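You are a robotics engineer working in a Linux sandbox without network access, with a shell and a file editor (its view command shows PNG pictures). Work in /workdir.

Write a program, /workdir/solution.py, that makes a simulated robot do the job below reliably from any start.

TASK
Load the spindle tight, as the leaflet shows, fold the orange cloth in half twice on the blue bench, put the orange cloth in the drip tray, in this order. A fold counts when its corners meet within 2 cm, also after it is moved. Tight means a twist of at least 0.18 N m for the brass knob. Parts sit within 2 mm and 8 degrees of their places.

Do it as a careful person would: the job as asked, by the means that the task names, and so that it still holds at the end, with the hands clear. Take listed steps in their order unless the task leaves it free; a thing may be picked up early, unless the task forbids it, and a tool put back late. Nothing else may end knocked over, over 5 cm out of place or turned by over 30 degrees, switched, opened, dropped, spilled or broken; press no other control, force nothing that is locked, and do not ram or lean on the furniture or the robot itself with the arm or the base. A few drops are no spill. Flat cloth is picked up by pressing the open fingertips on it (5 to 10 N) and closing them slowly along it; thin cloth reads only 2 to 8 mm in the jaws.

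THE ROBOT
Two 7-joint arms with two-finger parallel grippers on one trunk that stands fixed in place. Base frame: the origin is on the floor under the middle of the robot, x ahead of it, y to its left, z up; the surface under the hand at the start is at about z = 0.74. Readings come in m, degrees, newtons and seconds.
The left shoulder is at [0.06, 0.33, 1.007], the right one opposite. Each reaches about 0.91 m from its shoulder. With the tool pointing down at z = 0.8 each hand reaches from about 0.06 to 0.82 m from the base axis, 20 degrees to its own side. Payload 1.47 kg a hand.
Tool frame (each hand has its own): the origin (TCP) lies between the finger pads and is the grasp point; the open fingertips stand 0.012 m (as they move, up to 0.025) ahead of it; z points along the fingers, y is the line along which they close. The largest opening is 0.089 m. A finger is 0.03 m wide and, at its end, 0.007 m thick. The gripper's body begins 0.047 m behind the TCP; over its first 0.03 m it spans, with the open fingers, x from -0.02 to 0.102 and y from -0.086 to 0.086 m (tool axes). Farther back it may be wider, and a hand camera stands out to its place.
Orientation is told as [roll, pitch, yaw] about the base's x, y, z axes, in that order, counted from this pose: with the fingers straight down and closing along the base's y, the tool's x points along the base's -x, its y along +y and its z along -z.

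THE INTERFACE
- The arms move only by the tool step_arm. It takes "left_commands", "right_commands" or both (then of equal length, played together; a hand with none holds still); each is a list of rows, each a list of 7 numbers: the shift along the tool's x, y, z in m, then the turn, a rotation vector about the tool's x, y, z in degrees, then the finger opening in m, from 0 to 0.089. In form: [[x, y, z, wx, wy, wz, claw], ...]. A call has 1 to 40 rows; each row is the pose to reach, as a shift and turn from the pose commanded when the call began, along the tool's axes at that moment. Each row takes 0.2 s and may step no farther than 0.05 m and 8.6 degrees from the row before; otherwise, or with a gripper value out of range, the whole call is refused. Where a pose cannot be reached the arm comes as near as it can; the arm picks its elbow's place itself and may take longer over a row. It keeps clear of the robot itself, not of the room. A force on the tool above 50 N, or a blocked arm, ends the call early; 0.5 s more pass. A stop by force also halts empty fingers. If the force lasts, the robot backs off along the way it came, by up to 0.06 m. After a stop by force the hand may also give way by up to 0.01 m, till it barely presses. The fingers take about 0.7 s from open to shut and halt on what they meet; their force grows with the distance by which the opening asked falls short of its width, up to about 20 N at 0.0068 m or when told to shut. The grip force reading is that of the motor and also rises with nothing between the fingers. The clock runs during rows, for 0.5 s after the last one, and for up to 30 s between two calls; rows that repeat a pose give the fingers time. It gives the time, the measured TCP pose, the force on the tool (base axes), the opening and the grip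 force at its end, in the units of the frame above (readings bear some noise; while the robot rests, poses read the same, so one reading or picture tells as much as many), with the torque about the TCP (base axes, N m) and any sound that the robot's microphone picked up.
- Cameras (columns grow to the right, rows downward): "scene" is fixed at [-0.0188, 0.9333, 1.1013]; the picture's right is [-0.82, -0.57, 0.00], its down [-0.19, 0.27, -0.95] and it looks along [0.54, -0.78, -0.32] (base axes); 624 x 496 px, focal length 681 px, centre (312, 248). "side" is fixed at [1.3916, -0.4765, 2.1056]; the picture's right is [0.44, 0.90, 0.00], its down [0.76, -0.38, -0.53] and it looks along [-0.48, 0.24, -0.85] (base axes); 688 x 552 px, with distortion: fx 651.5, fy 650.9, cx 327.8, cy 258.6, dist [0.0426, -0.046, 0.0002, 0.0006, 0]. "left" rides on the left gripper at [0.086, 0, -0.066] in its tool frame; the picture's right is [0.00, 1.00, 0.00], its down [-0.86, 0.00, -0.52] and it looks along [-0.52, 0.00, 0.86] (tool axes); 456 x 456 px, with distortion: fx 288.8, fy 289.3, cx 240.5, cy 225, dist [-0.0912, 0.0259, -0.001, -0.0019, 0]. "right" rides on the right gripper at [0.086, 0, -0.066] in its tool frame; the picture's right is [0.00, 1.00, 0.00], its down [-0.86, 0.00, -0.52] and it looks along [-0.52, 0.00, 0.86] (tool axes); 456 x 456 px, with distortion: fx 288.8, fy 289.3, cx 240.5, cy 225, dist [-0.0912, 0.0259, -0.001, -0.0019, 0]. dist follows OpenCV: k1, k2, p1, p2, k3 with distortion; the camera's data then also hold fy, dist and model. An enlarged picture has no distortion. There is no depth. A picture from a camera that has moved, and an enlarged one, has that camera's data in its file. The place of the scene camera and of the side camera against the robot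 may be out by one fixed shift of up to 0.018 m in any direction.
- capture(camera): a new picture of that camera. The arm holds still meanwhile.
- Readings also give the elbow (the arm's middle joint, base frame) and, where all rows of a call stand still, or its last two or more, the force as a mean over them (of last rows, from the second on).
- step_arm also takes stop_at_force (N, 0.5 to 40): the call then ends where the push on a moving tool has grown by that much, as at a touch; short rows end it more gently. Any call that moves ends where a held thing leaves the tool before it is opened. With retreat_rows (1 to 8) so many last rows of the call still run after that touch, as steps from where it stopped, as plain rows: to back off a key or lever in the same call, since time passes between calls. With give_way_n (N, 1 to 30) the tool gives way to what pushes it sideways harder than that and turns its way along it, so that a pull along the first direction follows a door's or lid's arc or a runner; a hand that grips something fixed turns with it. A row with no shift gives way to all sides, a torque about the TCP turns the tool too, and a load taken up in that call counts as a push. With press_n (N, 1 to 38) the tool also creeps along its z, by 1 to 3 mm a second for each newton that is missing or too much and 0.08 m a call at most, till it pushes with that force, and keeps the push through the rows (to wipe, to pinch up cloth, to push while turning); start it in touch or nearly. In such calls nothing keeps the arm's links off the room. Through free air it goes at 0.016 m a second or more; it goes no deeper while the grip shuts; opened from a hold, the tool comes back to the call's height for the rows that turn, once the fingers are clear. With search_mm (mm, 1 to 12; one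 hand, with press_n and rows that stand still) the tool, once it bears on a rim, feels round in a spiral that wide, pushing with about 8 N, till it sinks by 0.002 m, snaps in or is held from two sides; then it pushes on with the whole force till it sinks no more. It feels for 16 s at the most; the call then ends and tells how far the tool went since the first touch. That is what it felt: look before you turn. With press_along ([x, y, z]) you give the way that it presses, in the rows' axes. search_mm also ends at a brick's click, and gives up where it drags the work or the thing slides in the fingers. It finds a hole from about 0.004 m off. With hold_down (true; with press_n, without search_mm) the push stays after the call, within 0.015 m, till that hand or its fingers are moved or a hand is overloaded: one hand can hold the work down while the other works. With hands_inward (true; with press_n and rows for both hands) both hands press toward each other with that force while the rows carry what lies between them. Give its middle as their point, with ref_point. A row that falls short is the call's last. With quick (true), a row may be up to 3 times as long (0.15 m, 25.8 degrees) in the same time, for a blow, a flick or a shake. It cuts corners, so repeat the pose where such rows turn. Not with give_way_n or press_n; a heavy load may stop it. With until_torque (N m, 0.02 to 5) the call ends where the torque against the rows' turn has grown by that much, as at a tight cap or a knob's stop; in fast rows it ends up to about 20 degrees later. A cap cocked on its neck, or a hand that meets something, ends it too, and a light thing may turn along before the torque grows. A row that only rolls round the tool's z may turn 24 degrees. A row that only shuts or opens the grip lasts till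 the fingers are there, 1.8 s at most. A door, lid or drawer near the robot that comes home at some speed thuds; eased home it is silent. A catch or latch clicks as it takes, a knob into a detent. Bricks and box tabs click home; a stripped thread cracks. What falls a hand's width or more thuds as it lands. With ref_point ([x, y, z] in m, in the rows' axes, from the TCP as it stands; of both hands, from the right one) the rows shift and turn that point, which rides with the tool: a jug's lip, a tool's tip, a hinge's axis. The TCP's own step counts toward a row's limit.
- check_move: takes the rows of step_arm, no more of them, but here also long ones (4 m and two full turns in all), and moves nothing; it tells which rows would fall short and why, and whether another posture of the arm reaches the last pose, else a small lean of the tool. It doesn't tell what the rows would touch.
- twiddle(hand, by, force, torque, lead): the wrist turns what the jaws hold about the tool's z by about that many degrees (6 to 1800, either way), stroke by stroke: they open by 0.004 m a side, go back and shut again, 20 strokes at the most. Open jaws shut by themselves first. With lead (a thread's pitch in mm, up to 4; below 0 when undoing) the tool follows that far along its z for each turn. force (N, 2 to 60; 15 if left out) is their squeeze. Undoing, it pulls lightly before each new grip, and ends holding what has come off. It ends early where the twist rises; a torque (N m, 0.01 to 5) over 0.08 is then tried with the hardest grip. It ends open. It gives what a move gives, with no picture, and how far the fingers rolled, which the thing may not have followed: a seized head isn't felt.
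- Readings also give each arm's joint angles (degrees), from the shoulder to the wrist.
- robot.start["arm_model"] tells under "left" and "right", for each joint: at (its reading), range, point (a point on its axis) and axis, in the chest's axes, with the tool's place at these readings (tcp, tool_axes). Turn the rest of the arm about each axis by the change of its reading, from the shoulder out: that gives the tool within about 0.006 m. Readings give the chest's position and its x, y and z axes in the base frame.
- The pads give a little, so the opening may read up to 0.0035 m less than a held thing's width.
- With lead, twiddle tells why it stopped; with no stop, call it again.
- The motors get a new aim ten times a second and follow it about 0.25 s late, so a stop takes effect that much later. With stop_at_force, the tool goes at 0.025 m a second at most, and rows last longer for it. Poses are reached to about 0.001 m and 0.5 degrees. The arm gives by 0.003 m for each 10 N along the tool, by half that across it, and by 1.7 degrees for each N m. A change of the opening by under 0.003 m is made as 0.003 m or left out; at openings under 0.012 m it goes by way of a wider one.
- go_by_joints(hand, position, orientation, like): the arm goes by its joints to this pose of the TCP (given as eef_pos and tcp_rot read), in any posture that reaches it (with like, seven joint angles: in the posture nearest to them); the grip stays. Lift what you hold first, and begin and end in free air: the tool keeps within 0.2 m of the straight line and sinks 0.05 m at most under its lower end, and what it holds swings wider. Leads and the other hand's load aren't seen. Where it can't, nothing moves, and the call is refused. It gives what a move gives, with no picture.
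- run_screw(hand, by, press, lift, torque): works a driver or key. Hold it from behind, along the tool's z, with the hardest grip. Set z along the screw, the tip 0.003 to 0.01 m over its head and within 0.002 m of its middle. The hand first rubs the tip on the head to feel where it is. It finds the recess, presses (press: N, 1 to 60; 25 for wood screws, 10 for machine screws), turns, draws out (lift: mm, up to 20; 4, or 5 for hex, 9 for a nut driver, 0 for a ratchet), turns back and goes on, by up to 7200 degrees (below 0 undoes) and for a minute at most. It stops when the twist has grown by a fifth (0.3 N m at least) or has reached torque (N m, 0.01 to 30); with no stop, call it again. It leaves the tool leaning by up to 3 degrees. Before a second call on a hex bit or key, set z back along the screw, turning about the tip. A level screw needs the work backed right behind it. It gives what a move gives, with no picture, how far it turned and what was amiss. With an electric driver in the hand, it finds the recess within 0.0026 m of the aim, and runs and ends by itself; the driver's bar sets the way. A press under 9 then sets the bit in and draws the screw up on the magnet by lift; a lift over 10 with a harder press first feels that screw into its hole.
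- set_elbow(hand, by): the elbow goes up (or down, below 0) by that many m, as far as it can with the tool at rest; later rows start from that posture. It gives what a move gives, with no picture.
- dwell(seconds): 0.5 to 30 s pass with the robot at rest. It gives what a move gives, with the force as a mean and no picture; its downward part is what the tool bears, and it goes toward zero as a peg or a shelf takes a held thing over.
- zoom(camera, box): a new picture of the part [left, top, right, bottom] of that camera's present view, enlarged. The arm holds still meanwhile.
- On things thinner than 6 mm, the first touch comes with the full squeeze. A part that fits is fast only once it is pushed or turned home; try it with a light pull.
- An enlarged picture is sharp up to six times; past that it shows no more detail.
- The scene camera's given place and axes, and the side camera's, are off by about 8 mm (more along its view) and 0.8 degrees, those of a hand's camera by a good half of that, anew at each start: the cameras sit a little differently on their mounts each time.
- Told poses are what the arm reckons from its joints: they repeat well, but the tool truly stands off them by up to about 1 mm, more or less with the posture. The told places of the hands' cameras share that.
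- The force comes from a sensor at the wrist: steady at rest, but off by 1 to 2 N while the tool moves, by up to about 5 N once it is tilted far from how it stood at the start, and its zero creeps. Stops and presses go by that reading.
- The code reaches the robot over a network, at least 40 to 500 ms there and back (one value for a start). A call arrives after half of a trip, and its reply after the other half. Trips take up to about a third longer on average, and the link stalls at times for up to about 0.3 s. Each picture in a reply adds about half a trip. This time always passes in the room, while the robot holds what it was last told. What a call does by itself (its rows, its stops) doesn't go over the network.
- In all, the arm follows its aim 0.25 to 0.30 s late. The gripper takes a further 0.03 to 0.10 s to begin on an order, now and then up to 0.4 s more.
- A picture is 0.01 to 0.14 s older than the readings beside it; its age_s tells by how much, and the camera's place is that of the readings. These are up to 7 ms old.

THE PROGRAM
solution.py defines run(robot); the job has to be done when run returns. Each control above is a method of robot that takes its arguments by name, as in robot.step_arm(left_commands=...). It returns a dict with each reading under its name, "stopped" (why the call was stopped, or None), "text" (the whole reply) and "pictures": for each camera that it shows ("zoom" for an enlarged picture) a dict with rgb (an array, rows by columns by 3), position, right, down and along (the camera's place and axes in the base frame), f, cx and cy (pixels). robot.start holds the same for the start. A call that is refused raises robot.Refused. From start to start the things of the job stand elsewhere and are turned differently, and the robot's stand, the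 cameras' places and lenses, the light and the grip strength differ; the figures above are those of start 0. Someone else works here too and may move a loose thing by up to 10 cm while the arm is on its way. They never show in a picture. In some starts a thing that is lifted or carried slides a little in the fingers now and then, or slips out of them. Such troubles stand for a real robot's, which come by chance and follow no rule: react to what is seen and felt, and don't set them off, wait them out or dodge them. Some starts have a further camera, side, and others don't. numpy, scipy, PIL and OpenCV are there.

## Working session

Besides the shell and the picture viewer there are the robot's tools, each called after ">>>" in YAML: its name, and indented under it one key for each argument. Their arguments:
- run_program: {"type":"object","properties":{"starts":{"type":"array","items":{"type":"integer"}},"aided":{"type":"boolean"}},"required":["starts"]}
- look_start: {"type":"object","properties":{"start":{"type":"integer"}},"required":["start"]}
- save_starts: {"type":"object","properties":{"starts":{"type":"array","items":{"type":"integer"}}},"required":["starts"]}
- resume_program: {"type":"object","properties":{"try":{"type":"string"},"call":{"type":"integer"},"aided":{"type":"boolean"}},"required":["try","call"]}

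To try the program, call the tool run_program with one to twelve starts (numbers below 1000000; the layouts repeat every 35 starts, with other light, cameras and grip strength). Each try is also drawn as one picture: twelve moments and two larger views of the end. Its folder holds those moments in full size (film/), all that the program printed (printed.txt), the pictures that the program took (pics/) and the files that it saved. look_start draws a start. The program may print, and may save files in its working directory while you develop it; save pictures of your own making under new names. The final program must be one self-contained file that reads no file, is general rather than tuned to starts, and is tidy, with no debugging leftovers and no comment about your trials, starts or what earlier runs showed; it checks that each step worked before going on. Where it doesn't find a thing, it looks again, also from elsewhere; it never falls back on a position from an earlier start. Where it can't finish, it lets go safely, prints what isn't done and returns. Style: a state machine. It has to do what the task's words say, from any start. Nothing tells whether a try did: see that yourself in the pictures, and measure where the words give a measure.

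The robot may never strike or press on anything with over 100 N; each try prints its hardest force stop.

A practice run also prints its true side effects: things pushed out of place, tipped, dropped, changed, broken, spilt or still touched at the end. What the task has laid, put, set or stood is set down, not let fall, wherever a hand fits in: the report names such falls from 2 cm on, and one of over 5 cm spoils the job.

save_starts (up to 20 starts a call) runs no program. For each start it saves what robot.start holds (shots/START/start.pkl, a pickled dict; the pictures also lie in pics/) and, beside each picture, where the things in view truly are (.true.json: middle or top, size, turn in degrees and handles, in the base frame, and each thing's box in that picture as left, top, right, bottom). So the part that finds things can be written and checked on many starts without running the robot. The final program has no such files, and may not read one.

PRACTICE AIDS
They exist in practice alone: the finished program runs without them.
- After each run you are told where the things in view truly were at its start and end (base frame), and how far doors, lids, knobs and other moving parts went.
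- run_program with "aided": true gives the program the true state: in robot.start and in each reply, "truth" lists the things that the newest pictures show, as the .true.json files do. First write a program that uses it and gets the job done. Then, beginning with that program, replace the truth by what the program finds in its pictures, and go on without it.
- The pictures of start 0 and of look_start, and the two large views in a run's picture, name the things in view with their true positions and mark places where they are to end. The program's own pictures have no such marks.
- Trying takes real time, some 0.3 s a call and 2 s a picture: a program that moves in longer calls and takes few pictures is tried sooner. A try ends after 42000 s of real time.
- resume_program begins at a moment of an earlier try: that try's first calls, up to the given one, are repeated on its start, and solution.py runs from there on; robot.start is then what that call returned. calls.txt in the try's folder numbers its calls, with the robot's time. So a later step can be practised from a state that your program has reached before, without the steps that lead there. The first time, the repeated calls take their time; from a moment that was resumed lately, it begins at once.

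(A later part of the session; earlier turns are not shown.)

```bash
cd /workdir && cat src/d_job.py
```

```text
# ---------------------------------------------------------------------------------------------
# The job
# ---------------------------------------------------------------------------------------------

# Where the left hand looks from: the point under its gaze, its lean and its turn from the shoulder.
OUTLOOKS = (((0.56, 0.25), -31, 180), ((0.36, 0.25), -12, 180), ((0.62, 0.02), -31, 180),
            ((0.52, 0.44), -22, 180), ((0.36, 0.34), -31, 100), ((0.36, -0.02), -12, 180),
            ((0.36, 0.18), -31, 260), ((0.56, -0.22), -31, 180))
MOST_SETBACKS = 10                  # in a row, with no progress between them
INSETS = (0.015, 0.011, 0.02, 0.024)    # from the loose edges: where two layers are pinched, in turn
CARRYING_STEP = 0.022               # per row
GAP = 0.016                         # how much wider than a part the fingers open round it
YAWS = np.arange(0.0, 360.0, 10.0)
RAISING_LEAN = -58.0                # tips a fallen part up far enough for it to settle on its foot
HOLDING_LEAN = -64.0                # keeps the hand on the spindle's foot under the other hand
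LOW_REACH = 0.46                    # a hand that leans so far gets no nearer to its shoulder


class Job:
    """A state machine: each state does one step, checks it and returns the next state."""

    def __init__(self, robot):
        self.arms = Arms(robot)
        self.eyes = Eyes(self.arms)
        self.calibrated = False
        self.views, self.loose, self.spindle, self.leaflet = [], [], None, None
        self.held, self.loaded, self.tight = None, 0, False
        self.cloth = Cloth(np.array([0.48, -0.07, BENCH]), 0.0, CLOTH_SIDE, CLOTH_SIDE)
        self.folds, self.stowed, self.setbacks = 0, False, 0

    def run(self):
        state, best = self.wake, (0, False, 0)
        while state:
            try:
                state = state()
            except (Trouble, ValueError) as trouble:
                print(f'{state.__name__}: {trouble}')
                state = self.recover
            progress = (self.loaded, self.tight, self.folds)
            if progress > best:
                self.setbacks, best = 0, progress
            if state == self.recover:
                self.setbacks += 1
                state = self.recover if self.setbacks <= MOST_SETBACKS else self.give_up

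    def next_step(self):
        if not self.calibrated:
            return self.calibrate
        if self.held:
            return self.put_down
        if self.loaded < len(STACK):
            return self.feel_stack if STACK[self.loaded] in self.missing() else self.fetch
        return self.hold_base

    def recover(self):
        self.free_hands()
        if self.held and self.views:
            return self.put_down
        return self.inspect_cloth if self.tight else self.survey

    def give_up(self):
        """Lifts the hands clear, stands a held part on the bench and tells what is left to do."""
        for step in (self.free_hands, self.survey, self.put_down):
            try:
                step()
            except (Trouble, ValueError) as trouble:
                print(f'letting go: {trouble}')
            if not self.held:
                break
        missing = [(self.tight, 'the spindle is not loaded tight'),
                   (self.folds == 2, 'the cloth is not folded twice'),
                   (self.stowed, 'the cloth is not in the drip tray')]
        print('Not done: ' + '; '.join(text for done, text in missing if not done) + '.')

    # ----- moving about -----

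    @property
    def stack_top(self):
        return BENCH + DISC.height + sum(kind.height for kind in STACK[:self.loaded])

    @property
    def headroom(self):
        """The height at which the fingertips travel; a part is carried no higher than it has to be."""
        return TRAVEL - 0.012 if self.held else TRAVEL + 0.012 * (self.loaded == len(STACK))

    def stack_distance(self, points):
        posts, top = [(0.005, SHAFT_TIP)], BENCH
        for kind in (DISC, *STACK[:self.loaded]):
            top += kind.height
            posts.append((kind.radius, top))
        apart = np.hypot(*(points - self.spindle.place)[:, :2].T)
        return min(np.maximum(apart - radius, points[:, 2] - top).min() for radius, top in posts)

    def clearance(self, pose, but=None):
        """The least distance between the hand and the things round it."""
        points = pose.outline()
        posts = [(thing.place, thing.kind.radius + 0.004 * (not thing.stands), BENCH + thing.height)
                 for thing in self.loose if thing is not but]
        posts += [(shoulder, 0.07, 1.1) for shoulder in self.arms.shoulder.values()]
        gaps = [np.maximum(np.hypot(*(points - place)[:, :2].T) - radius, points[:, 2] - top).min()
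                for place, radius, top in posts]
        if self.spindle and self.spindle is not but:
            gaps.append(self.stack_distance(points))
        return min(gaps + ([self.leaflet.distance(points)] if self.leaflet else []))

    def within_reach(self, hand, pose):
        return self.arms.reaches(hand, pose) and self.arms.reaches(hand, self.above(pose))

    def has_room(self, pose, but):
        return self.within_reach(LEFT, pose) and self.clearance(pose, but) > 0.004

    def choose(self, poses, but=None, room=0.02):
        """The left hand's pose with the most room; after a setback, one from another side if it can."""
        def merit(pose):
            return (min(self.clearance(pose, but), room) - 2e-4 * abs(pose.lean)
                    - 1e-5 * abs(pose.yaw - liked) - 0.03 * np.linalg.norm(pose.point - aim.point))

        aim = self.arms.aim[LEFT]
        liked = self.arms.wound(LEFT, aim._replace(yaw=aim.yaw + 100 * self.setbacks)).yaw
        best = max((self.arms.wound(LEFT, pose) for pose in poses if self.within_reach(LEFT, pose)),
                   key=merit, default=None)
        if best is None or self.clearance(best, but) < 0:
            raise Trouble('there is no room for the hand')
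        return best

    @staticmethod
    def above(pose, height=TRAVEL):
        tips = pose.point + pose.axes[:, 2] * finger_reach(pose.width)
        return pose.moved(UP * max(0.0, height - tips[2]))

    def travel(self, hand, goal):
        """Lifts the hand clear of everything and takes it over its goal."""
        arms = self.arms
        arms.take_reading(hand)
        start, end = (self.above(pose, self.headroom) for pose in (arms.aim[hand], arms.wound(hand, goal)))
        way = [arms.drawn_in(hand, start.toward(end, share)).opened(end.width)
               for share in (0.2, 0.4, 0.6, 0.8)]
        arms.go(hand, start, *way, end, step=CARRYING_STEP if self.held and hand == LEFT else 0.04)

    def carry_low(self, goal):
        """Takes the left hand over its goal by the lowest way that is clear."""
        def room(way):
            start, end = way
            return min(0.012, *(self.clearance(start.toward(end, share)) for share in np.linspace(0, 1, 16)))

        ways = [(self.above(self.arms.aim[LEFT], height), self.above(goal, height))
                for height in np.linspace(BENCH + 0.05, TRAVEL + 0.012, 9)]
        self.arms.go(LEFT, *max(ways, key=room), step=CARRYING_STEP)

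    def park(self, hand):
        return Pose(self.arms.shoulder[hand] + [0.26, 0.12 * SIDE[hand], 0.05], 180.0, 0.0,
                    self.arms.aim[hand].width)

    def come_in_low(self, pose):
        """Swings the right hand into the posture that holds it nearly level, above and short of a pose."""
        room = np.linalg.norm((pose.point - self.arms.shoulder[RIGHT])[:2]) - LOW_REACH
        self.arms.swing(RIGHT, pose.moved(UP * 0.2 + direction(pose.yaw) * np.clip(room, 0.0, 0.15)), wrist=-55)

    def leave_low(self):
        """Takes the load off the nearly level right hand, draws it back and swings it upright."""
        arms = self.arms
        for _ in range(6):
            arms.move(RIGHT, arms.aim[RIGHT].moved(UP * 0.007), step=0.004, hold=2)
            if arms.lift_force(RIGHT) < 2.5:
                break
        arms.take_reading(RIGHT)
        pose, back = arms.aim[RIGHT], direction(arms.aim[RIGHT].yaw)
        arms.go(RIGHT, pose.moved(UP * 0.008), pose.moved(UP * 0.015 + back * 0.05), step=0.012)
        room = np.linalg.norm((pose.point - arms.shoulder[RIGHT])[:2]) - LOW_REACH
        arms.go(RIGHT, pose.moved(UP * 0.2 + back * np.clip(room, 0.0, 0.08)))
        arms.swing(RIGHT, self.park(RIGHT))

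    def free_hands(self):
        """Lifts both hands into free air. A part stays in the fingers, anything else is let go."""
        arms = self.arms
        if self.held and not self.grips(self.held.width):
            self.held = None
        for hand in (LEFT, RIGHT):
            arms.take_reading(hand)
            if not (hand == LEFT and self.held):
                arms.grip(hand, min(arms.width(hand) + 0.016, 0.089))
            if hand == RIGHT and arms.aim[hand].lean < -45:
                self.leave_low()
            else:
                arms.move(hand, self.above(arms.aim[hand], TRAVEL + 0.012), step=0.02)
        arms.call('set_elbow', hand=LEFT, by=0.3)
        self.travel(RIGHT, self.park(RIGHT))

    # ----- finding things -----

    def wake(self):
        for hand in (RIGHT, LEFT):
            self.arms.swing(hand, self.park(hand))
        return self.survey

    def overlook(self, hand, point, lean=-CAMERA_TILT, turn=180):
        """A picture of the surroundings of a point, from high above it."""
        yaw = self.arms.azimuth(hand, point) + turn
        sight = np.array([-np.sin(np.radians(CAMERA_TILT)), 0.0, np.cos(np.radians(CAMERA_TILT))])
        pose = Pose.placing(CAMERA_PLACE + 0.43 * sight, at(point, BENCH), yaw, lean,
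                            self.arms.aim[hand].width if self.held else 0.089)
        for back in sorted(np.arange(-0.1, 0.3, 0.02), key=abs):
            if self.arms.reaches(hand, pose.moved(direction(yaw) * back)):
                self.travel(hand, pose.moved(direction(yaw) * back))
                return self.eyes.look(hand)
        raise Trouble('that place is out of sight')

    def missing(self):
        """The kinds of the parts that should lie loose on the bench and have not been seen."""
        kinds = list(STACK[self.loaded + bool(self.held):])
        for thing in self.loose:
            if thing.kind in kinds:
                kinds.remove(thing.kind)
        return kinds

    def is_new(self, view, spot, spindle_seen):
        """Whether a spot is open to the eye and not taken by a known thing."""
        sight = view.sight_line(spot + UP * 0.01)
        return not (cdist(sight[:85], self.arms.aim[LEFT].outline()).min() < 0.009
                    or self.leaflet and self.leaflet.distance(sight) < 0.002
                    or spindle_seen and self.stack_distance(sight) < 0.002
                    or any(np.linalg.norm(thing.place - spot) < thing.kind.radius + 0.008
                           for thing in self.loose))

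    def survey(self):
        """Looks the bench over, from further places for as long as something is missing."""
        self.views, self.loose, spindle_seen = [], [], False
        for point, lean, turn in OUTLOOKS:
            view = self.overlook(LEFT, point, lean, turn)
            self.views.append(view)
            if len(self.views) == 1 or not self.leaflet:
                self.leaflet = find_leaflet(view, np.array([0.68, 0.23, BENCH])) or self.leaflet
            spots = find_spots(view, at(point, BENCH), 0.36)
            if self.spindle and not spindle_seen:
                spots.insert(0, self.spindle.place)
            for spot in spots:
                if self.is_new(view, spot, spindle_seen) and (self.missing() or not spindle_seen):
                    close_up = self.eyes.close_up(LEFT, spot + UP * 0.01, 0.055)
                    thing = identify(close_up, spot)
                    if thing and thing.kind is DISC:
                        self.spindle, spindle_seen = thing, True
                        self.loose = [part for part in self.loose if self.stack_distance(
                            view.sight_line(part.centre)) > 0]
                    elif thing and thing.kind in self.missing():
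                        thing.way_from_cloth = way_from_cloth(close_up, thing)
                        self.loose.append(thing)
            if spindle_seen and self.leaflet and not self.missing():
                return self.next_step()
        if not (spindle_seen and self.leaflet):
            raise Trouble('the spindle or its leaflet is nowhere to be seen')
        return self.next_step()

    def spot(self, thing, reach=0.012):
        """Looks closely at a thing and brings its place up to date."""
        view = self.eyes.close_up(LEFT, thing.centre, thing.kind.radius + reach + 0.015)
        found = (find_lying(view, [thing.kind], thing.place, reach, thing.axis) if thing.lies
                 else find_standing(view, thing.kind, thing.place, reach))
        if not found or found.stands != thing.stands:
            self.views = []
            raise Trouble(f'the {thing.kind.name} is not where it was')
        thing.place, thing.axis = found.place, found.axis
        return view

    def calibrate(self):
        """Finds how the left camera sits by taking it round a stator, high up and low down."""
        def poses(thing, height, stations):
            azimuth = self.arms.azimuth(LEFT, thing.place)
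            round_it = [Pose.tips(at(thing.place, height) + direction(azimuth + 90) * aside,
                                  azimuth + turn, 0.0, 0.03) for turn, aside in stations]
            return [pose for pose in round_it if self.within_reach(LEFT, pose)
                    and min(self.clearance(pose), self.clearance(self.above(pose))) > 0.02]

        def rounds(thing):
            return (poses(thing, TRAVEL, ((70, 0.0), (180, -0.06), (180, 0.06), (290, 0.0))),
                    poses(thing, BENCH + 0.055, ((290, 0.0), (180, 0.0), (70, 0.0))))

        stators = [thing for thing in self.loose if thing.kind in STATORS and thing.stands]
        stator = max(stators, default=None, key=lambda thing: sum(map(len, rounds(thing))) - abs(
            np.linalg.norm(thing.place - self.arms.shoulder[LEFT]) - 0.52))
        if not stator or len(rounds(stator)[0]) < 3:
            raise Trouble('no stator stands free enough to set the camera by')
        sightings = []
        for which in (0, 1):
            for pose in rounds(stator)[which]:
                self.travel(LEFT, pose)
                self.arms.go(LEFT, self.arms.wound(LEFT, pose), hold=2)
                sightings.append((self.spot(stator, 0.025), stator.place + UP * stator.height))
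            stator.place = self.eyes.calibrate(LEFT, sightings)
        self.calibrated = True
        return self.survey

    # ----- loading the spindle -----

    def grips(self, width):
        return abs(self.arms.width(LEFT) - width) < 0.004

    def check_hold(self):
        if not self.grips(self.held.width):
< truncated lines 301-465 >
...ce = None, self.loaded + 1, seat.copy()
        arms.go(LEFT, self.above(arms.aim[LEFT]), step=0.025)
        self.spot(self.spindle, 0.03)
        if np.linalg.norm(self.spindle.place - seat) > 0.008:
            self.loaded -= 1
            raise Trouble('the part stands beside the shaft')
        return self.fetch

    def feel_stack(self):
        """A part that is missing from the bench may have fallen onto the shaft."""
        kind = STACK[self.loaded]
        part = Thing(kind, self.spindle.place)
        part.place[2] = SHAFT_TIP - 0.002 if kind is KNOB else self.stack_top
        grasp = self.choose(self.grasps(part), but=self.spindle)
        self.travel(LEFT, grasp)
        self.spot(self.spindle)
        if self.seize(part, grasp.moved(at(self.spindle.place - part.place, 0.0))):
            return self.release if kind is not KNOB else self.lift_off
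        self.free_hands()
        return self.fetch

    def hold_base(self):
        """The right hand's fingertips press on the foot of the spindle, either side of the stack."""
        arms = self.arms
        azimuth = arms.azimuth(RIGHT, self.spindle.place)
        self.travel(LEFT, self.choose([Pose.tips(at(self.spindle.place, TRAVEL), azimuth + turn, 0.0,
                                                 arms.aim[LEFT].width) for turn in (150, 180, 210)]))
        self.spot(self.spindle)
        ahead = direction(azimuth)
        hold = Pose.placing([-0.015, 0.0, finger_reach(0.054)],
                            at(self.spindle.place, BENCH + DISC.height) - ahead * 0.016,
                            azimuth + 180, HOLDING_LEAN, 0.054)
        self.come_in_low(hold)
        arms.settle(RIGHT, hold.moved(UP * 0.008 - ahead * 0.07))
        self.spot(self.spindle, 0.003)
        if arms.move(RIGHT, hold.moved(UP * 0.008), stop_at_force=4):
            raise Trouble('the right hand met the stack')
        if not arms.touch_down(RIGHT, hold):
            raise Trouble('the right hand missed the foot of the spindle')
        arms.move(RIGHT, arms.aim[RIGHT], hold=8, press_n=20, hold_down=True,
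                  press_along=(hold.axes.T @ -UP).tolist())
        if arms.lift_force(RIGHT) < 12:
            raise Trouble('the right hand does not hold the spindle down')
        return self.start_knob if self.held else self.screw_down

    def resists_pull(self, free):
        """Whether the knob stays on the shaft under a light pull."""
        arms, start, height = self.arms, self.arms.aim[LEFT], self.foot()[2]
        for rise in np.arange(0.003, 0.012, 0.002):
            arms.move(LEFT, start.moved(UP * rise), hold=2)
            self.check_hold()
            if self.foot()[2] > height + 0.003:
                return False
            if arms.lift_force(LEFT) < free - 3.5:
                arms.move(LEFT, start.moved(UP * 0.001))
                return True
        return False

    def start_knob(self):
        arms = self.arms
        for attempt in range(3):
            self.line_up(arms.azimuth(RIGHT, self.spindle.place) + 180)
            wound_up = arms.azimuth(LEFT, self.spindle.place) + 340
            for height in (0.015, 0.005):
                arms.settle(LEFT, self.carrying(self.spindle.place, SHAFT_TIP + height, wound_up))
            free = arms.lift_force(LEFT)
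            if not self.lower_to(SHAFT_TIP - 0.01):
                raise Trouble('the knob missed the shaft')
            if attempt:
                self.feel_for_hole()
            for _ in range(2):
                arms.move(LEFT, arms.aim[LEFT]._replace(yaw=arms.aim[LEFT].yaw - 150), press_n=4)
                self.check_hold()
            if self.resists_pull(free):
                self.spindle.place = at(self.foot(), BENCH)
                self.held, self.loaded = None, len(STACK)
                arms.grip(LEFT, 0.04)
                return self.screw_down
        raise Trouble('the knob does not take the thread')

    def twiddle(self, angle, torque, force):
        """Turns the knob in; tells whether the twist rose to `torque`."""
        arms, place = self.arms, self.spindle.place
        arms.go(LEFT, Pose.placing([0.0, 0.0, finger_reach(2 * KNOB.radius)], at(place, SHAFT_TIP + 0.006),
                                   arms.azimuth(LEFT, place) + 280, 0.0, 0.04))
        reply = arms.call('twiddle', hand=LEFT, by=angle, torque=torque, force=force, lead=THREAD_PITCH_MM)
        arms.take_reading(LEFT)
        return 'rose to the torque' in (reply['stopped'] or '')

    def screw_down(self):
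        arms = self.arms
        if not (any(self.twiddle(1000, 0.1, 15) for _ in range(4))
                and any(self.twiddle(120, 0.21, 60) for _ in range(2))):
            raise Trouble('the knob does not come tight')
        self.twiddle(120, 0.3, 60)
        top = Pose.tips(at(self.spindle.place, self.stack_top), arms.aim[LEFT].yaw, 0.0, 0.006)
        arms.go(LEFT, top.opened(0.04).moved(UP * 0.018), top.moved(UP * 0.012), hold=3)
        if not arms.touch_down(LEFT, top):
            raise Trouble('the knob is stuck short of the stack')
        note('knob top', arms.point(LEFT)[2] - top.point[2])
        self.tight = True
        arms.go(LEFT, self.above(arms.aim[LEFT], TRAVEL + 0.03))
        self.leave_low()
        self.spot(self.spindle)
        return self.inspect_cloth

    # ----- folding the cloth -----

    def inspect_cloth(self):
        """Looks at the cloth and tells from its outline how far the folding has got."""
        stages = (((1, 1), self.fold_once), ((0.5, 1), self.fold_again), ((0.5, 0.5), self.stow))
        for lean in (-CAMERA_TILT, -22.0, -12.0):
            near = self.cloth.middle
            view = self.overlook(LEFT, near - 0.05 * direction(self.arms.azimuth(LEFT, near)), lean)
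            cloth = find_cloth(view, near, 0.002 * 2 ** self.folds)
            tag(view, 'cloth', cloth=cloth and tuple(cloth))
            if cloth:
                self.cloth, self.views = cloth, [view]
                for folds, (shares, step) in enumerate(stages):
                    if cloth.measures(*shares) and np.linalg.norm(cloth.middle - near) < 0.08:
                        self.folds = folds
                        return step
        raise Trouble('the cloth does not lie squarely')

    def pinch(self, poses, press, limits, shift=np.zeros(3)):
        """Presses the open fingers on the cloth, shuts them slowly along it and lifts it a little.

        With one pleat of all the layers between its fingers, a hand's opening reads within its `limits`.
        """
        arms = self.arms
        for hand in sorted(poses):
            self.travel(hand, poses[hand])
        for hand, pose in poses.items():
            arms.settle(hand, pose.moved(UP * 0.03))
            margin = (0.006 if hand == LEFT else 0.015) + 0.003 * self.setbacks
            if cloth_has_moved(self.views[0], self.eyes.look(hand), margin, 0.014 * self.folds):
                raise Trouble('the cloth is not where it was')
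        if arms.play({hand: [pose.moved(UP * 0.012)] for hand, pose in poses.items()}, stop_at_force=6):
            raise Trouble('the fingers met something')
        arms.play({hand: [arms.aim[hand]] for hand in poses}, hold=6, press_n=press)
        shut = {hand: arms.aim[hand].moved(shift).opened(0.0) for hand in poses}
        if arms.play({hand: [shut[hand]] for hand in poses}, ramp=12, hold=2, press_n=press):
            arms.play({hand: [shut[hand]] for hand in poses}, hold=2)
        for _ in range(3):
            if not arms.play({hand: [shut[hand].moved(UP * 0.019)] for hand in poses}, step=0.02, hold=2):
                break
        for hand in poses:
            arms.take_reading(hand)
        note('pinch', [arms.width(hand) for hand in poses])
        if not all(least < arms.width(hand) < most for hand, (least, most) in zip(poses, limits)):
            arms.play({hand: [shut[hand].moved(UP * 0.003)] for hand in poses}, step=0.01)
            arms.play({hand: [arms.aim[hand]] for hand in poses}, hold=3, press_n=press)
            arms.play({hand: [arms.aim[hand].moved(-shift).opened(pose.width)] for hand, pose in poses.items()},
                      ramp=8, hold=2, press_n=press)
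            raise Trouble('the fingers did not catch all the layers of the cloth')

    def drape(self, grips, way, stations, width=0.0, **options):
        """Takes the hands through (distance along `way`, height) stations, counted from `grips`."""
        self.arms.sweep({hand: [pose.moved(way * far + UP * high).opened(width) for far, high in stations]
                         for hand, pose in grips.items()}, **options)

    def fold_once(self):
        """Lifts the cloth by its middle line, so that it hangs double, and lays it down that way."""
        arms, cloth = self.arms, self.cloth
        grips = {}
        for hand, side in SIDE.items():
            near_edge = cloth.middle + cloth.left * side * (cloth.width / 2 - 0.018)
            middle, length = cloth_across(self.views[0], near_edge, cloth.yaw)
            if abs(length - CLOTH_SIDE) > 0.015:
                raise Trouble('an edge of the cloth is hidden or rucked')
            pose = Pose.tips(middle - cloth.ahead * 0.0015, cloth.yaw + 90 * side, 0.0, 0.04)
            grips[hand] = arms.wound(hand, pose)
        self.pinch(grips, 7, [(0.0012, 0.009)] * 2)
        way, crease = -cloth.ahead, np.clip(cloth.middle[0] - 0.41, 0.03, 0.13)
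        grips = {hand: pose.moved(way * crease + cloth.left * SIDE[hand] * 0.003)
                 for hand, pose in grips.items()}
        self.drape(grips, way, [(-crease, 0.153)], step=0.02)
        self.drape(grips, way, [(-0.178, 0.155)], step=0.02, hold=2)
        self.drape(grips, way, [(-0.035, 0.017), (0.0, 0.005)], step=0.015)
        self.drape(grips, way, [(0.01, 0.005), (0.03, 0.008)], width=0.02, ramp=3)
        arms.sweep({hand: [self.above(arms.aim[hand].opened(0.03))] for hand in grips})
        self.travel(RIGHT, self.park(RIGHT))
        self.cloth = cloth._replace(middle=cloth.middle + way * (crease - 0.05))
        return self.inspect_cloth

    def fold_again(self):
        """The same across the strip. The far hand pinches at the open edge to catch both layers."""
        def feasibility(plan):
            poses = [(hand, pose.moved(way * far + UP * high)) for hand, pose in plan[0].items()
                     for far, high in ((0.0, 0.0), (plan[1] - 0.14, 0.16), (plan[1] + 0.075, 0.15))]
            return sum(arms.reaches(hand, pose) and self.clearance(pose) > 0.01 for hand, pose in poses)

        arms, cloth, way = self.arms, self.cloth, -self.cloth.left
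        edge = cloth.middle + cloth.ahead * cloth.length / 2 + cloth.left * 0.002
        inset = INSETS[self.setbacks % len(INSETS)]
        poses = (Pose.tips(edge - cloth.ahead * 0.147, cloth.yaw, 18.0, 0.04),
                 Pose.tips(edge - cloth.ahead * inset, cloth.yaw + 180, 0.0, 0.04))
        roles = [{hand: arms.wound(hand, pose) for hand, pose in zip(hands, poses)}
                 for hands in ((LEFT, RIGHT), (RIGHT, LEFT))]
        grips, shift = max(product(roles, (0.0, 0.03, 0.06)), key=feasibility)
        note('plan', list(grips), shift, feasibility((grips, shift)))
        self.pinch(grips, 9, [(0.0028, 0.009), (0.0038 if self.setbacks < 3 else 0.003, 0.007)])
        self.drape(grips, way, [(0.0, 0.157)], step=0.02)
        grips = {hand: pose.moved(way * shift) for hand, pose in grips.items()}
        self.drape(grips, way, [(-0.14, 0.157)], step=0.02, hold=3)
        self.drape(grips, way, [(-0.12, 0.132), (-0.066, 0.117), (-0.006, 0.057), (0.035, 0.012)], step=0.012)
        self.drape(grips, way, [(0.035, 0.012)], width=0.022, hold=1)
        self.drape(grips, way, [(0.065, 0.022), (0.065, 0.13)], width=0.022, step=0.015, hold=1)
        self.travel(RIGHT, self.park(RIGHT))
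        self.cloth = cloth._replace(middle=cloth.middle + way * (shift - 0.025))
        return self.inspect_cloth

    def see_tray(self):
        near = np.array([0.5, -0.42, BENCH])
        for lean in (-CAMERA_TILT, -22.0, -12.0):
            view = self.overlook(RIGHT, near - [0.04, 0.0, 0.0], lean)
            tray = find_tray(view, near)
            tag(view, 'tray', tray=tray)
            if tray and np.linalg.norm(tray[0] - near) < 0.12:
                return tray
            near = tray[0] if tray else near
        raise Trouble('the drip tray is nowhere to be seen')

    def stow(self):
        """Draws the folded cloth by its crease over the tray's rim."""
        arms, cloth = self.arms, self.cloth
        self.travel(LEFT, self.park(LEFT))
        centre, turn = self.see_tray()
        left, yaw = cloth.left, cloth.yaw + 180
        start = cloth.middle - left * (cloth.width / 2 - 0.027)
        grip = arms.wound(RIGHT, Pose.tips(start - left * 0.02, yaw, 0.0, 0.04))
        self.pinch({RIGHT: grip}, 4, [(0.0038, 0.009)], left * 0.02)
        way = direction(turn - 90)
        end = centre + way * 0.05
        pull = 0.4 * np.linalg.norm(end - start)
        knots = np.array([start, start - left * pull * 0.5, end - way * pull * 1.3, end])
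        path = []
        for t in np.linspace(0, 1, 12):
            point = np.array([(1 - t) ** 3, 3 * (1 - t) ** 2 * t, 3 * (1 - t) * t * t, t ** 3]) @ knots
            path.append(arms.wound(RIGHT, Pose.tips(at(point, BENCH + min(0.048, 0.024 + t * 0.6)),
                                                    yaw + (turn + 180 - yaw) * min(1, 1.5 * t), 0.0, 0.0)))
        arms.go(RIGHT, *path, step=0.015)
        down = Pose.tips(at(end + way * 0.01, BENCH + 0.018), path[-1].yaw, 0.0, 0.0)
        arms.go(RIGHT, down, step=0.01)
        arms.grip(RIGHT, 0.03)
        arms.go(RIGHT, down.opened(0.03).moved(way * 0.02 + UP * 0.02))
        self.cloth = cloth._replace(middle=centre)
        return self.inspect_tray

    def inspect_tray(self):
        near = self.cloth.middle
        view = self.overlook(RIGHT, near - 0.04 * direction(self.arms.azimuth(RIGHT, near)))
        tray, cloth = find_tray(view, near), find_cloth(view, near, 0.012)
        tag(view, 'cloth', cloth=cloth and tuple(cloth), tray=tray)
        if not (tray and cloth):
            raise Trouble('the cloth is not to be seen in the tray')
        self.cloth = cloth
        corners = np.array([cloth.middle + cloth.ahead * cloth.length * a + cloth.left * cloth.width * b
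                            for a, b in product((-0.5, 0.5), repeat=2)])
        sides = np.array([direction(tray[1]), direction(tray[1] + 90)])
        note('in tray', np.abs((corners - tray[0]) @ sides.T).max())
        if np.abs((corners - tray[0]) @ sides.T).max() > TRAY_SIDE / 2:
            raise Trouble('the cloth hangs over the rim of the tray')
        self.stowed = True
        if not cloth.measures(0.5, 0.5, 0.014):
            self.folds = 0
            return self.give_up
        print('The spindle is loaded tight and the folded cloth lies in the drip tray.')
        return None


def run(robot):
    Job(robot).run()
```

```bash
cd /workdir && sed -n 298,470p src/d_job.py
```

```text
    def check_hold(self):
        if not self.grips(self.held.width):
            raise Trouble(f'the {self.held.kind.name} has left the fingers')

    def foot(self):
        return self.arms.point(LEFT) + self.arms.axes(LEFT) @ self.held.foot

    def leans(self, part):
        """The leans at which to take a standing part. Leaning lets the shaft pass beside the palm."""
        def can_plumb(point, but):
            width = 2 * part.kind.radius
            return any(self.has_room(Pose.tips(point, yaw, 0.0, width), but) for yaw in YAWS)

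        if part.kind is KNOB:
            return [0.0] if can_plumb(part.centre, part) or part.place[2] > BENCH else [22.0]
        seat = at(self.spindle.place, self.stack_top)
        return [0.0, 22.0] if seat[2] > SHAFT_TIP - 0.07 and can_plumb(seat, self.spindle) else [22.0]

    def grasps(self, part):
        """The poses that take a part to load it or, if it has fallen over, to stand it up."""
        kind, width = part.kind, 2 * part.kind.radius
        reach = finger_reach(width)
        if part.stands:
            return [Pose.placing([0.0, 0.0, reach],
                                 part.place + UP * (0.011 if kind is KNOB else 0.0068 if lean else 0.003),
                                 yaw, lean, width + GAP) for yaw, lean in product(YAWS, self.leans(part))]
        if kind is KNOB:
            head = at(part.place + part.axis * KNOB_NECK_HEIGHT / 2, BENCH + kind.radius)
            return [Pose.placing([-0.003, 0.0, reach - 0.005], head, yaw, 18.0, width + GAP)
                    for yaw in ([heading(part.axis) + 180] if part.lies else YAWS)]
        return [Pose.placing([-0.007, 0.0, reach - 0.005], part.centre, heading(part.axis) + turn, 0.0,
                             width + GAP) for turn in (0, 180)]

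    @staticmethod
    def makeshift_grasps(part):
        """Other poses that grip a lying part, good only for carrying it to a freer place."""
        kind, yaw, width = part.kind, heading(part.axis), 2 * part.kind.radius
        middle = at(part.place + part.axis * KNOB_NECK_HEIGHT / 2 * (kind is KNOB), BENCH + 0.003)
        across = [Pose.tips(middle, yaw + turn, lean, width).opened(width + GAP)
                  for turn, lean in product((0, 180), (0.0, 22.0, -22.0, -40.0))]
        by_ends = [Pose.placing([offset, 0.0, finger_reach(kind.height) - depth], part.centre, yaw + turn,
                                lean, kind.height + GAP) for turn in (90, 270)
                   for offset, depth, lean in ((-0.013, 0.005, 0.0), (0.013, 0.005, 0.0), (0.0, 0.001, 22.0))]
        return across if part.axis[2] else across + by_ends

    def fetch(self):
        """Picks up the next part. One that has fallen over is to be stood up, or first moved clear."""
        arms, kind = self.arms, STACK[self.loaded]
        options = [thing for thing in self.loose if thing.kind is kind]
        if not options:
            raise Trouble(f'the {kind.name} is nowhere to be seen')
        part = min(options, key=lambda thing: (thing.stands, np.linalg.norm(thing.place - self.spindle.place)))
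        makeshift = part.lies and not any(self.has_room(pose, part) for pose in self.grasps(part))
        grasps, out = self.makeshift_grasps if makeshift else self.grasps, part.way_from_cloth
        sidelong = [pose for pose in grasps(part) if out is not None and abs(direction(pose.yaw) @ out) > 0.97
                    and self.has_room(pose.moved(out * 0.03), part) and self.within_reach(LEFT, pose)]
        grasp = self.choose(sidelong or grasps(part), but=part)
        self.travel(LEFT, grasp)
        for height in (0.025, 0.01):
            self.spot(part)
            grasp = min((arms.wound(LEFT, pose) for pose in grasps(part)),
                        key=lambda pose: abs(pose.yaw - grasp.yaw) + abs(pose.lean - grasp.lean)
                        + np.linalg.norm(pose.point - grasp.point))
            arms.settle(LEFT, self.above(grasp, BENCH + part.height + height))
        if sidelong:
            # Coming in from the side, the fingers push the cloth's edge away and do not clamp it.
            beside = grasp.moved(out * 0.03 - UP * 0.001)
            arms.go(LEFT, self.above(beside, BENCH + part.height + 0.01), beside,
                    beside.moved(-out * 0.04), step=0.008)
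        if not self.seize(part, grasp, makeshift):
            raise Trouble(f'the fingers missed the {kind.name}')
        self.loose.remove(part)
        return self.lift_off if self.held.fit_to_load else self.put_down

    def seize(self, part, grasp, makeshift=False):
        """Goes down round a part and shuts the fingers; tells whether they hold it."""
        arms, kind, width = self.arms, part.kind, grasp.width - GAP
        if arms.move(LEFT, grasp, stop_at_force=6):
            raise Trouble('the fingers met something')
        arms.grip(LEFT, width - 0.008 if kind is not KNOB else width - 0.012)
        if self.grips(width):
            foot, lean = part.place, grasp.lean
            if not (part.stands or makeshift):
                foot, lean = part.centre + direction(grasp.yaw) * kind.height / 2, RAISING_LEAN
            self.held = Hold(kind, width, arms.axes(LEFT).T @ (foot - arms.point(LEFT)) * [1, 0, 1],
                             lean, part.stands and not (kind is KNOB and lean))
        return bool(self.held)

    def lift_off(self):
        self.arms.go(LEFT, self.above(self.arms.aim[LEFT], self.headroom), step=CARRYING_STEP)
        self.check_hold()
        return self.hold_base if self.held.kind is KNOB else self.thread

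    def carrying(self, place, height, yaw=None):
        """The pose that has the held part's foot at this height over a place."""
        aim = self.arms.aim[LEFT]
        return Pose.placing(self.held.foot, at(place, height), aim.yaw if yaw is None else yaw,
                            self.held.lean, aim.width)

    def put_down(self):
        """Stands the held part on a free patch of the bench, with the hand side-on to its arm."""
        def is_free(place):
            patch = grid(place, 0.045, 0.005)
            vacated = np.linalg.norm(patch - self.foot(), axis=2) < 0.04
            return any(np.maximum(view.sample(view.bench, patch), vacated).mean() > 0.97 for view in views)

        arms, poses, views, self.views = self.arms, [], self.views, []
        turn = 90 if arms.turn(LEFT, arms.aim[LEFT]) < 180 else 270
        for place in grid(np.array([0.56, 0.18, BENCH]), 0.24, 0.02).reshape(-1, 3):
            pose = self.carrying(place, BENCH, arms.azimuth(LEFT, place) + turn)
            if (0.34 < np.linalg.norm((place - arms.shoulder[LEFT])[:2]) < 0.62
                    and np.linalg.norm(place - self.spindle.place) > 0.11
                    and self.stack_distance(arms.wrist(LEFT, pose)[None]) > 0.1 and is_free(place)):
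                poses.append(pose)
        pose = self.choose(poses, room=0.025)
        self.carry_low(pose)
        arms.go(LEFT, pose.moved(UP * 0.025), step=0.025, hold=1)
        if not arms.move(LEFT, pose.moved(-UP * 0.012), stop_at_force=2.5):
            raise Trouble('the part did not touch down')
        self.check_hold()
        arms.grip(LEFT, self.held.width + 0.02)
        self.held = None
        return self.recover

    def line_up(self, yaw):
        """Brings the held part just over the tip of the shaft."""
        self.travel(LEFT, self.carrying(self.spindle.place, SHAFT_TIP, yaw))
        self.arms.settle(LEFT, self.carrying(self.spindle.place, SHAFT_TIP + 0.015))
        self.spot(self.spindle)

    def lower_to(self, height):
        """Lowers the held part straight down; tells whether it touched something."""
        touched = self.arms.move(LEFT, self.arms.aim[LEFT].moved(UP * (height - self.foot()[2])),
                                 stop_at_force=3.5)
        self.check_hold()
        return bool(touched)

    def feel_for_hole(self):
        aim = self.arms.aim[LEFT]
        self.arms.move(LEFT, aim, hold=3, press_n=5, search_mm=4, press_along=(aim.axes.T @ -UP).tolist())
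        self.check_hold()

    def slide_down_shaft(self):
        self.arms.settle(LEFT, self.carrying(self.spindle.place, SHAFT_TIP + 0.005))
        height = np.inf
        for _ in range(6):
            if not self.lower_to(self.stack_top - 0.008):
                raise Trouble('the part found no seat')
            if self.foot()[2] < self.stack_top + 0.009:
                return
            if self.foot()[2] > height - 0.002:
                self.feel_for_hole()
            height = self.foot()[2]
        raise Trouble('the part does not go down the shaft')

    def thread(self):
        seat = self.choose([self.carrying(self.spindle.place, self.stack_top, yaw)
                            for yaw in YAWS], but=self.spindle)
        self.line_up(seat.yaw)
        self.slide_down_shaft()
        return self.release

    def release(self):
        """Leaves the part on its seat and checks that the spindle stands there."""
        arms, seat = self.arms, at(self.foot(), BENCH)
        arms.grip(LEFT, self.held.width + 0.012)
        self.held, self.loaded, self.spindle.place = None, self.loaded + 1, seat.copy()
        arms.go(LEFT, self.above(arms.aim[LEFT]), step=0.025)
        self.spot(self.spindle, 0.03)
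        if np.linalg.norm(self.spindle.place - seat) > 0.008:
            self.loaded -= 1
            raise Trouble('the part stands beside the shaft')
```

```bash
cd /workdir && cat src/a_core.py
```

```text
"""Loads the dipping spindle, folds the orange cloth twice and lays it in the drip tray.

Lengths are in metres, angles in degrees, places in the base frame unless said otherwise.
"""
from contextlib import suppress
from functools import cached_property
from itertools import product
from typing import NamedTuple

import cv2
import numpy as np
from scipy.optimize import least_squares
from scipy.spatial.distance import cdist
from scipy.spatial.transform import Rotation

# ---------------------------------------------------------------------------------------------
# The things of the job
# ---------------------------------------------------------------------------------------------

LEFT, RIGHT = 'left', 'right'
SIDE = {LEFT: 1, RIGHT: -1}
UP = np.array([0.0, 0.0, 1.0])
BENCH = 0.74
SHAFT_TIP = BENCH + 0.110
TRAVEL = SHAFT_TIP + 0.04           # fingertips at this height clear all but the leaflet
LEAFLET_WIDTH, LEAFLET_HEIGHT, LEAFLET_DEPTH, LEAFLET_LEAN = 0.42, 0.265, 0.2, 30.0
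TRAY_SIDE, TRAY_HEIGHT = 0.225, 0.02
THREAD_PITCH_MM = 1.25
KNOB_NECK_RADIUS, KNOB_NECK_HEIGHT = 0.008, 0.011
KNOB_SLOPE = 0.45                   # of its axis, when it lies on both its head and its neck
CLOTH_SIDE = 0.292


class Kind(NamedTuple):
    """A round thing. Standing, it shows round edges of the radii `rings`, at least this clearly."""
    name: str
    radius: float
    height: float
    rings: tuple
    clarity: float = 0.55


DISC = Kind('spindle', 0.035, 0.008, (0.035,), 0.33)
SPACER = Kind('spacer', 0.008, 0.014, (0.0042, 0.0084))
LARGE = Kind('large stator', 0.024, 0.020, (0.0041, 0.0086))
MEDIUM = Kind('medium stator', 0.020, 0.017, (0.0041, 0.0086))
SMALL = Kind('small stator', 0.016, 0.015, (0.0041, 0.0086))
KNOB = Kind('knob', 0.013, 0.023, (0.0121,), 0.63)
STATORS = (LARGE, MEDIUM, SMALL)
KINDS = (DISC, SPACER, *STATORS, KNOB)
STACK = (SPACER, LARGE, SPACER, MEDIUM, SPACER, SMALL, KNOB)     # the leaflet's order


class Thing:
    """A round thing, where it was last seen, and the way its axis points from foot to top."""

    def __init__(self, kind, place, axis=UP):
        self.kind, self.place, self.axis = kind, at(place, BENCH), axis
        self.way_from_cloth = None

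    @property
    def stands(self):
        return self.axis[2] > 0.5

    @property
    def lies(self):
        return abs(self.axis[2]) < 0.5

    @property
    def height(self):
        return 2 * self.kind.radius if self.lies else self.kind.height

    @property
    def centre(self):
        return self.place + UP * self.height / 2


class Hold(NamedTuple):
    """A part in the left hand: its foot in the tool's frame, and the lean that has that lowest."""
    kind: Kind
    width: float
    foot: np.ndarray
    lean: float
    fit_to_load: bool


class Trouble(Exception):
    """A step did not work out."""


# ---------------------------------------------------------------------------------------------
# Geometry of the hand
# ---------------------------------------------------------------------------------------------

CAMERA_PLACE = np.array([0.086, 0.0, -0.066])
CAMERA_TILT = 31.1
LONGEST_REACH = 0.638               # from the shoulder to the wrist


def at(point, z):
    return np.array([point[0], point[1], z])


def unit(vector):
    return vector / np.linalg.norm(vector)


def heading(vector):
    return np.degrees(np.arctan2(vector[1], vector[0]))


def direction(angle):
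    return np.array([np.cos(np.radians(angle)), np.sin(np.radians(angle)), 0.0])


def tool_axes(roll, pitch, yaw):
    turn = Rotation.from_euler('xyz', [roll, pitch, yaw], degrees=True)
    return turn.as_matrix() @ np.diag([-1.0, 1.0, -1.0])


def finger_reach(width):
    """How far the fingertips stand ahead of the TCP; they swing on 55 mm links."""
    return np.sqrt(0.055 ** 2 - (width / 2 - 0.009) ** 2) - 0.030


class Pose(NamedTuple):
    """TCP and opening. At yaw 0 the camera is on the robot's side; lean tips the hand toward it."""
    point: np.ndarray
    yaw: float
    lean: float
    width: float

    @property
    def axes(self):
        return tool_axes(0.0, -self.lean, self.yaw)

    @classmethod
    def placing(cls, own, point, yaw, lean, width):
        """The pose that brings `own`, a point in the tool's frame, to `point`."""
        return cls(point - tool_axes(0.0, -lean, yaw) @ own, yaw, lean, width)

    @classmethod
    def tips(cls, point, yaw, lean, width):
        """The pose whose lowest fingertip edge is at `point`."""
        return cls.placing([0.012 * np.sign(lean), 0.0, finger_reach(width)], point, yaw, lean, width)

    def moved(self, shift):
        return self._replace(point=self.point + shift)

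    def opened(self, width):
        return self._replace(width=width)

    def toward(self, other, share):
        return Pose(*(a + (b - a) * share for a, b in zip(self, other)))

    def outline(self):
        """Points all over the hand, for clearance checks."""
        half, tip = self.width / 2, finger_reach(self.width)
        boxes = [((-0.015, 0.015), (half, half + 0.008), (tip - 0.012, tip)),
                 ((-0.015, 0.015), (half, half + 0.016), (tip - 0.040, tip - 0.012)),
                 ((-0.015, 0.015), (0.0, half + 0.030), (-0.047, tip - 0.040)),
                 ((-0.020, 0.020), (0.0, 0.080), (-0.077, -0.047)),
                 ((-0.040, 0.040), (0.0, 0.075), (-0.160, -0.077)),
                 ((-0.060, 0.090), (0.0, 0.020), (-0.140, -0.100)),
                 ((0.070, 0.105), (0.0, 0.015), (-0.100, -0.055)),
                 ((-0.045, 0.045), (0.045, 0.045), (-0.280, -0.160))]
        points = np.vstack([np.mgrid[tuple(slice(a, b, 1j * (2 + (b - a) // 0.009)) for a, b in box)]
                            .reshape(3, -1).T for box in boxes])
        return np.vstack([points, points * [1, -1, 1]]) @ self.axes.T + self.point


# ---------------------------------------------------------------------------------------------
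# The arms
# ---------------------------------------------------------------------------------------------

class Arms:
    """Plays paths of poses and keeps track of what each arm was last told."""

    def __init__(self, robot):
        self.robot, self.reply = robot, robot.start
        self.shoulder, self.aim, self.aim_axes = {}, {}, {}
        for hand in (LEFT, RIGHT):
            self.shoulder[hand] = np.add(robot.start['chest position'],
                                         robot.start['arm_model'][hand]['point'][0])
            self.aim[hand] = Pose(self.point(hand), 0.0, 0.0, min(self.width(hand), 0.089))
            self.take_reading(hand)

    def call(self, name, **arguments):
        try:
            reply = getattr(self.robot, name)(**arguments)
        except self.robot.Refused as refusal:
            raise Trouble(f'{name} was refused') from refusal
        if 'left_eef_pos' in reply:
            self.reply = reply
        return reply

    def point(self, hand):
        return np.array(self.reply[hand + '_eef_pos'], float)

    def axes(self, hand):
        return tool_axes(*self.reply[hand + '_tcp_rot'])

    def width(self, hand):
        return self.reply[hand + '_gripper_width']

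    def lift_force(self, hand):
        return self.reply[hand + '_wrist_force'][2]

    def azimuth(self, hand, point):
        return heading(np.subtract(point[:2], self.shoulder[hand][:2]))

    def wound(self, hand, pose):
        """The same pose, its yaw counted within the one full turn that the last joint allows."""
        stop = self.azimuth(hand, pose.point)
        return pose._replace(yaw=stop + (pose.yaw - stop) % 360)

    def turn(self, hand, pose):
        return (pose.yaw - self.azimuth(hand, pose.point)) % 360

    def wrist(self, hand, pose):
        along = pose.axes[:, 2]
        flange = pose.point - 0.247 * along
        outward = direction(self.azimuth(hand, flange))
        return flange - 0.076 * unit(outward - (outward @ along) * along)

    def reaches(self, hand, pose):
        """Whether the pose keeps off a stretched or folded arm, a straight wrist and the last joint's stops."""
        turn = self.turn(hand, pose)
        return (0.19 < np.linalg.norm(self.wrist(hand, pose) - self.shoulder[hand]) < LONGEST_REACH
                and 14 < turn < 346 and (pose.lean > -35 or abs(turn - 180) > 50))

    def drawn_in(self, hand, pose):
        """The pose, brought toward the shoulder as far as it takes to keep the arm from stretching."""
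        out = self.wrist(hand, pose) - self.shoulder[hand]
        return pose.moved(-unit(at(out, 0.0)) * max(0.0, np.linalg.norm(out) - LONGEST_REACH))

    def take_reading(self, hand):
        """Takes the measured pose for the commanded one."""
        point, axes = self.point(hand), self.axes(hand)
        near = self.azimuth(hand, point) + 180 + SIDE[hand] * self.reply[hand + '_joint angles'][6]
        yaw = near + (heading(axes[:, 1]) - 90 - near + 180) % 360 - 180
        lean = heading([-axes[2, 2], axes[:, 2] @ direction(yaw)])
        self.aim[hand], self.aim_axes[hand] = Pose(point, yaw, lean, self.aim[hand].width), axes

    def error(self, hand, pose):
        turn = Rotation.from_matrix(self.axes(hand).T @ pose.axes).magnitude()
        return np.linalg.norm(self.point(hand) - pose.point), np.degrees(turn)

    def play(self, paths, step=0.04, ramp=0, hold=0, **options):
        """Moves the hands through their waypoints together; returns why it stopped early, or None.

        A row covers `step` at most. With `ramp`, each leg takes so many rows and the fingers move
        evenly over them; `hold` repeats the last pose.
        """
        tracks = [{hand: self.aim[hand] for hand in paths}]
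        for goals in zip(*paths.values()):
            legs = {hand: (tracks[-1][hand], goal) for hand, goal in zip(paths, goals)}
            count = int(np.ceil(max(max(np.linalg.norm(b.point - a.point) / step, ramp, 1,
                                        np.hypot(b.yaw - a.yaw, b.lean - a.lean) / 7.5)
                                    for a, b in legs.values())))
            tracks += [{hand: (a if ramp else a.opened(b.width)).toward(b, row / count)
                        for hand, (a, b) in legs.items()} for row in range(1, count + 1)]
        tracks = tracks[1:] + tracks[-1:] * hold
        turns = any(abs(row[hand].yaw - self.aim[hand].yaw) > 150 for row in tracks for hand in row)
        size = 20 if turns else 40
        for first in range(0, len(tracks), size):
            stopped = self._send(tracks[first:first + size], options)
            if stopped:
                return stopped
        return None

    def _send(self, rows, options):
        commands = {}
        for hand in rows[0]:
            origin, back = self.aim[hand].point, self.aim_axes[hand].T
            commands[hand + '_commands'] = [
                [*(back @ (row[hand].point - origin)).tolist(),
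                 *Rotation.from_matrix(back @ row[hand].axes).as_rotvec(degrees=True).tolist(),
                 float(row[hand].width)] for row in rows]
        stopped = self.call('step_arm', **commands, **options)['stopped']
        for hand in rows[0]:
            pose = rows[-1][hand]
            if stopped:
                pose = min((row[hand] for row in rows[::-1]),
                           key=lambda pose: np.dot(self.error(hand, pose), [1, 0.001]))
            if stopped or 'press_n' in options:
                pose = pose._replace(point=self.point(hand))
            self.aim[hand], self.aim_axes[hand] = pose, pose.axes
        return stopped

    def move(self, hand, *poses, **options):
        return self.play({hand: poses}, **options)

    def sweep(self, paths, **options):
        """Plays paths that have to be run to their end, whatever a resting hand says of its grip."""
        for remainder in (paths, {hand: [poses[-1]] * 2 for hand, poses in paths.items()}):
            stopped = self.play(remainder, **options)
            if stopped and ('held thing' not in stopped or any(f'{hand} hand' in stopped for hand in paths)):
                raise Trouble(stopped)
            errors = np.array([self.error(hand, poses[-1]) for hand, poses in paths.items()])
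            if (errors < [0.01, 3]).all():
                return
        for hand in paths:
            self.take_reading(hand)
        raise Trouble('an arm fell short')

    def go(self, hand, *poses, **options):
        self.sweep({hand: poses}, **options)

    def settle(self, hand, pose):
        """Goes to a pose in free air and takes out what is left of the error."""
        self.go(hand, pose, hold=1)
        distance, turn = self.error(hand, pose)
        if distance > 0.0005 or turn > 0.5:
            self.take_reading(hand)
            self.go(hand, pose, hold=1)

    def touch_down(self, hand, pose):
        """Goes down till it touches; tells whether that is at the pose. An early stop is tried again."""
        for _ in range(3):
            self.move(hand, pose.moved(-UP * 0.006), stop_at_force=3)
            if self.point(hand)[2] < pose.point[2] + 0.0035:
                break
        return abs(self.point(hand)[2] - pose.point[2]) < 0.0035

    def grip(self, hand, width):
        for _ in range(3):
            if not self.move(hand, self.aim[hand].opened(width)):
                return

    def swing(self, hand, pose, wrist=80):
        """Goes by the joints to a pose high in free air, into the posture with the elbow up."""
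        pose = self.wound(hand, pose)
        azimuth = self.azimuth(hand, pose.point)
        roll = np.clip(pose.yaw - azimuth - 180, -170, 170)
        like = [-SIDE[hand] * azimuth, 0, 0, 120, 0, wrist, SIDE[hand] * roll]
        for goal in (pose, pose.moved(UP * 0.04), pose.moved(UP * 0.08)):
            with suppress(Trouble):
                self.call('go_by_joints', hand=hand, position=goal.point.tolist(),
                          orientation=[0.0, float(-goal.lean), float((goal.yaw + 180) % 360 - 180)],
                          like=[float(angle) for angle in like])
                self.aim[hand], self.aim_axes[hand] = goal.opened(self.aim[hand].width), goal.axes
                return
        raise Trouble(f'the {hand} arm finds no way round')
```

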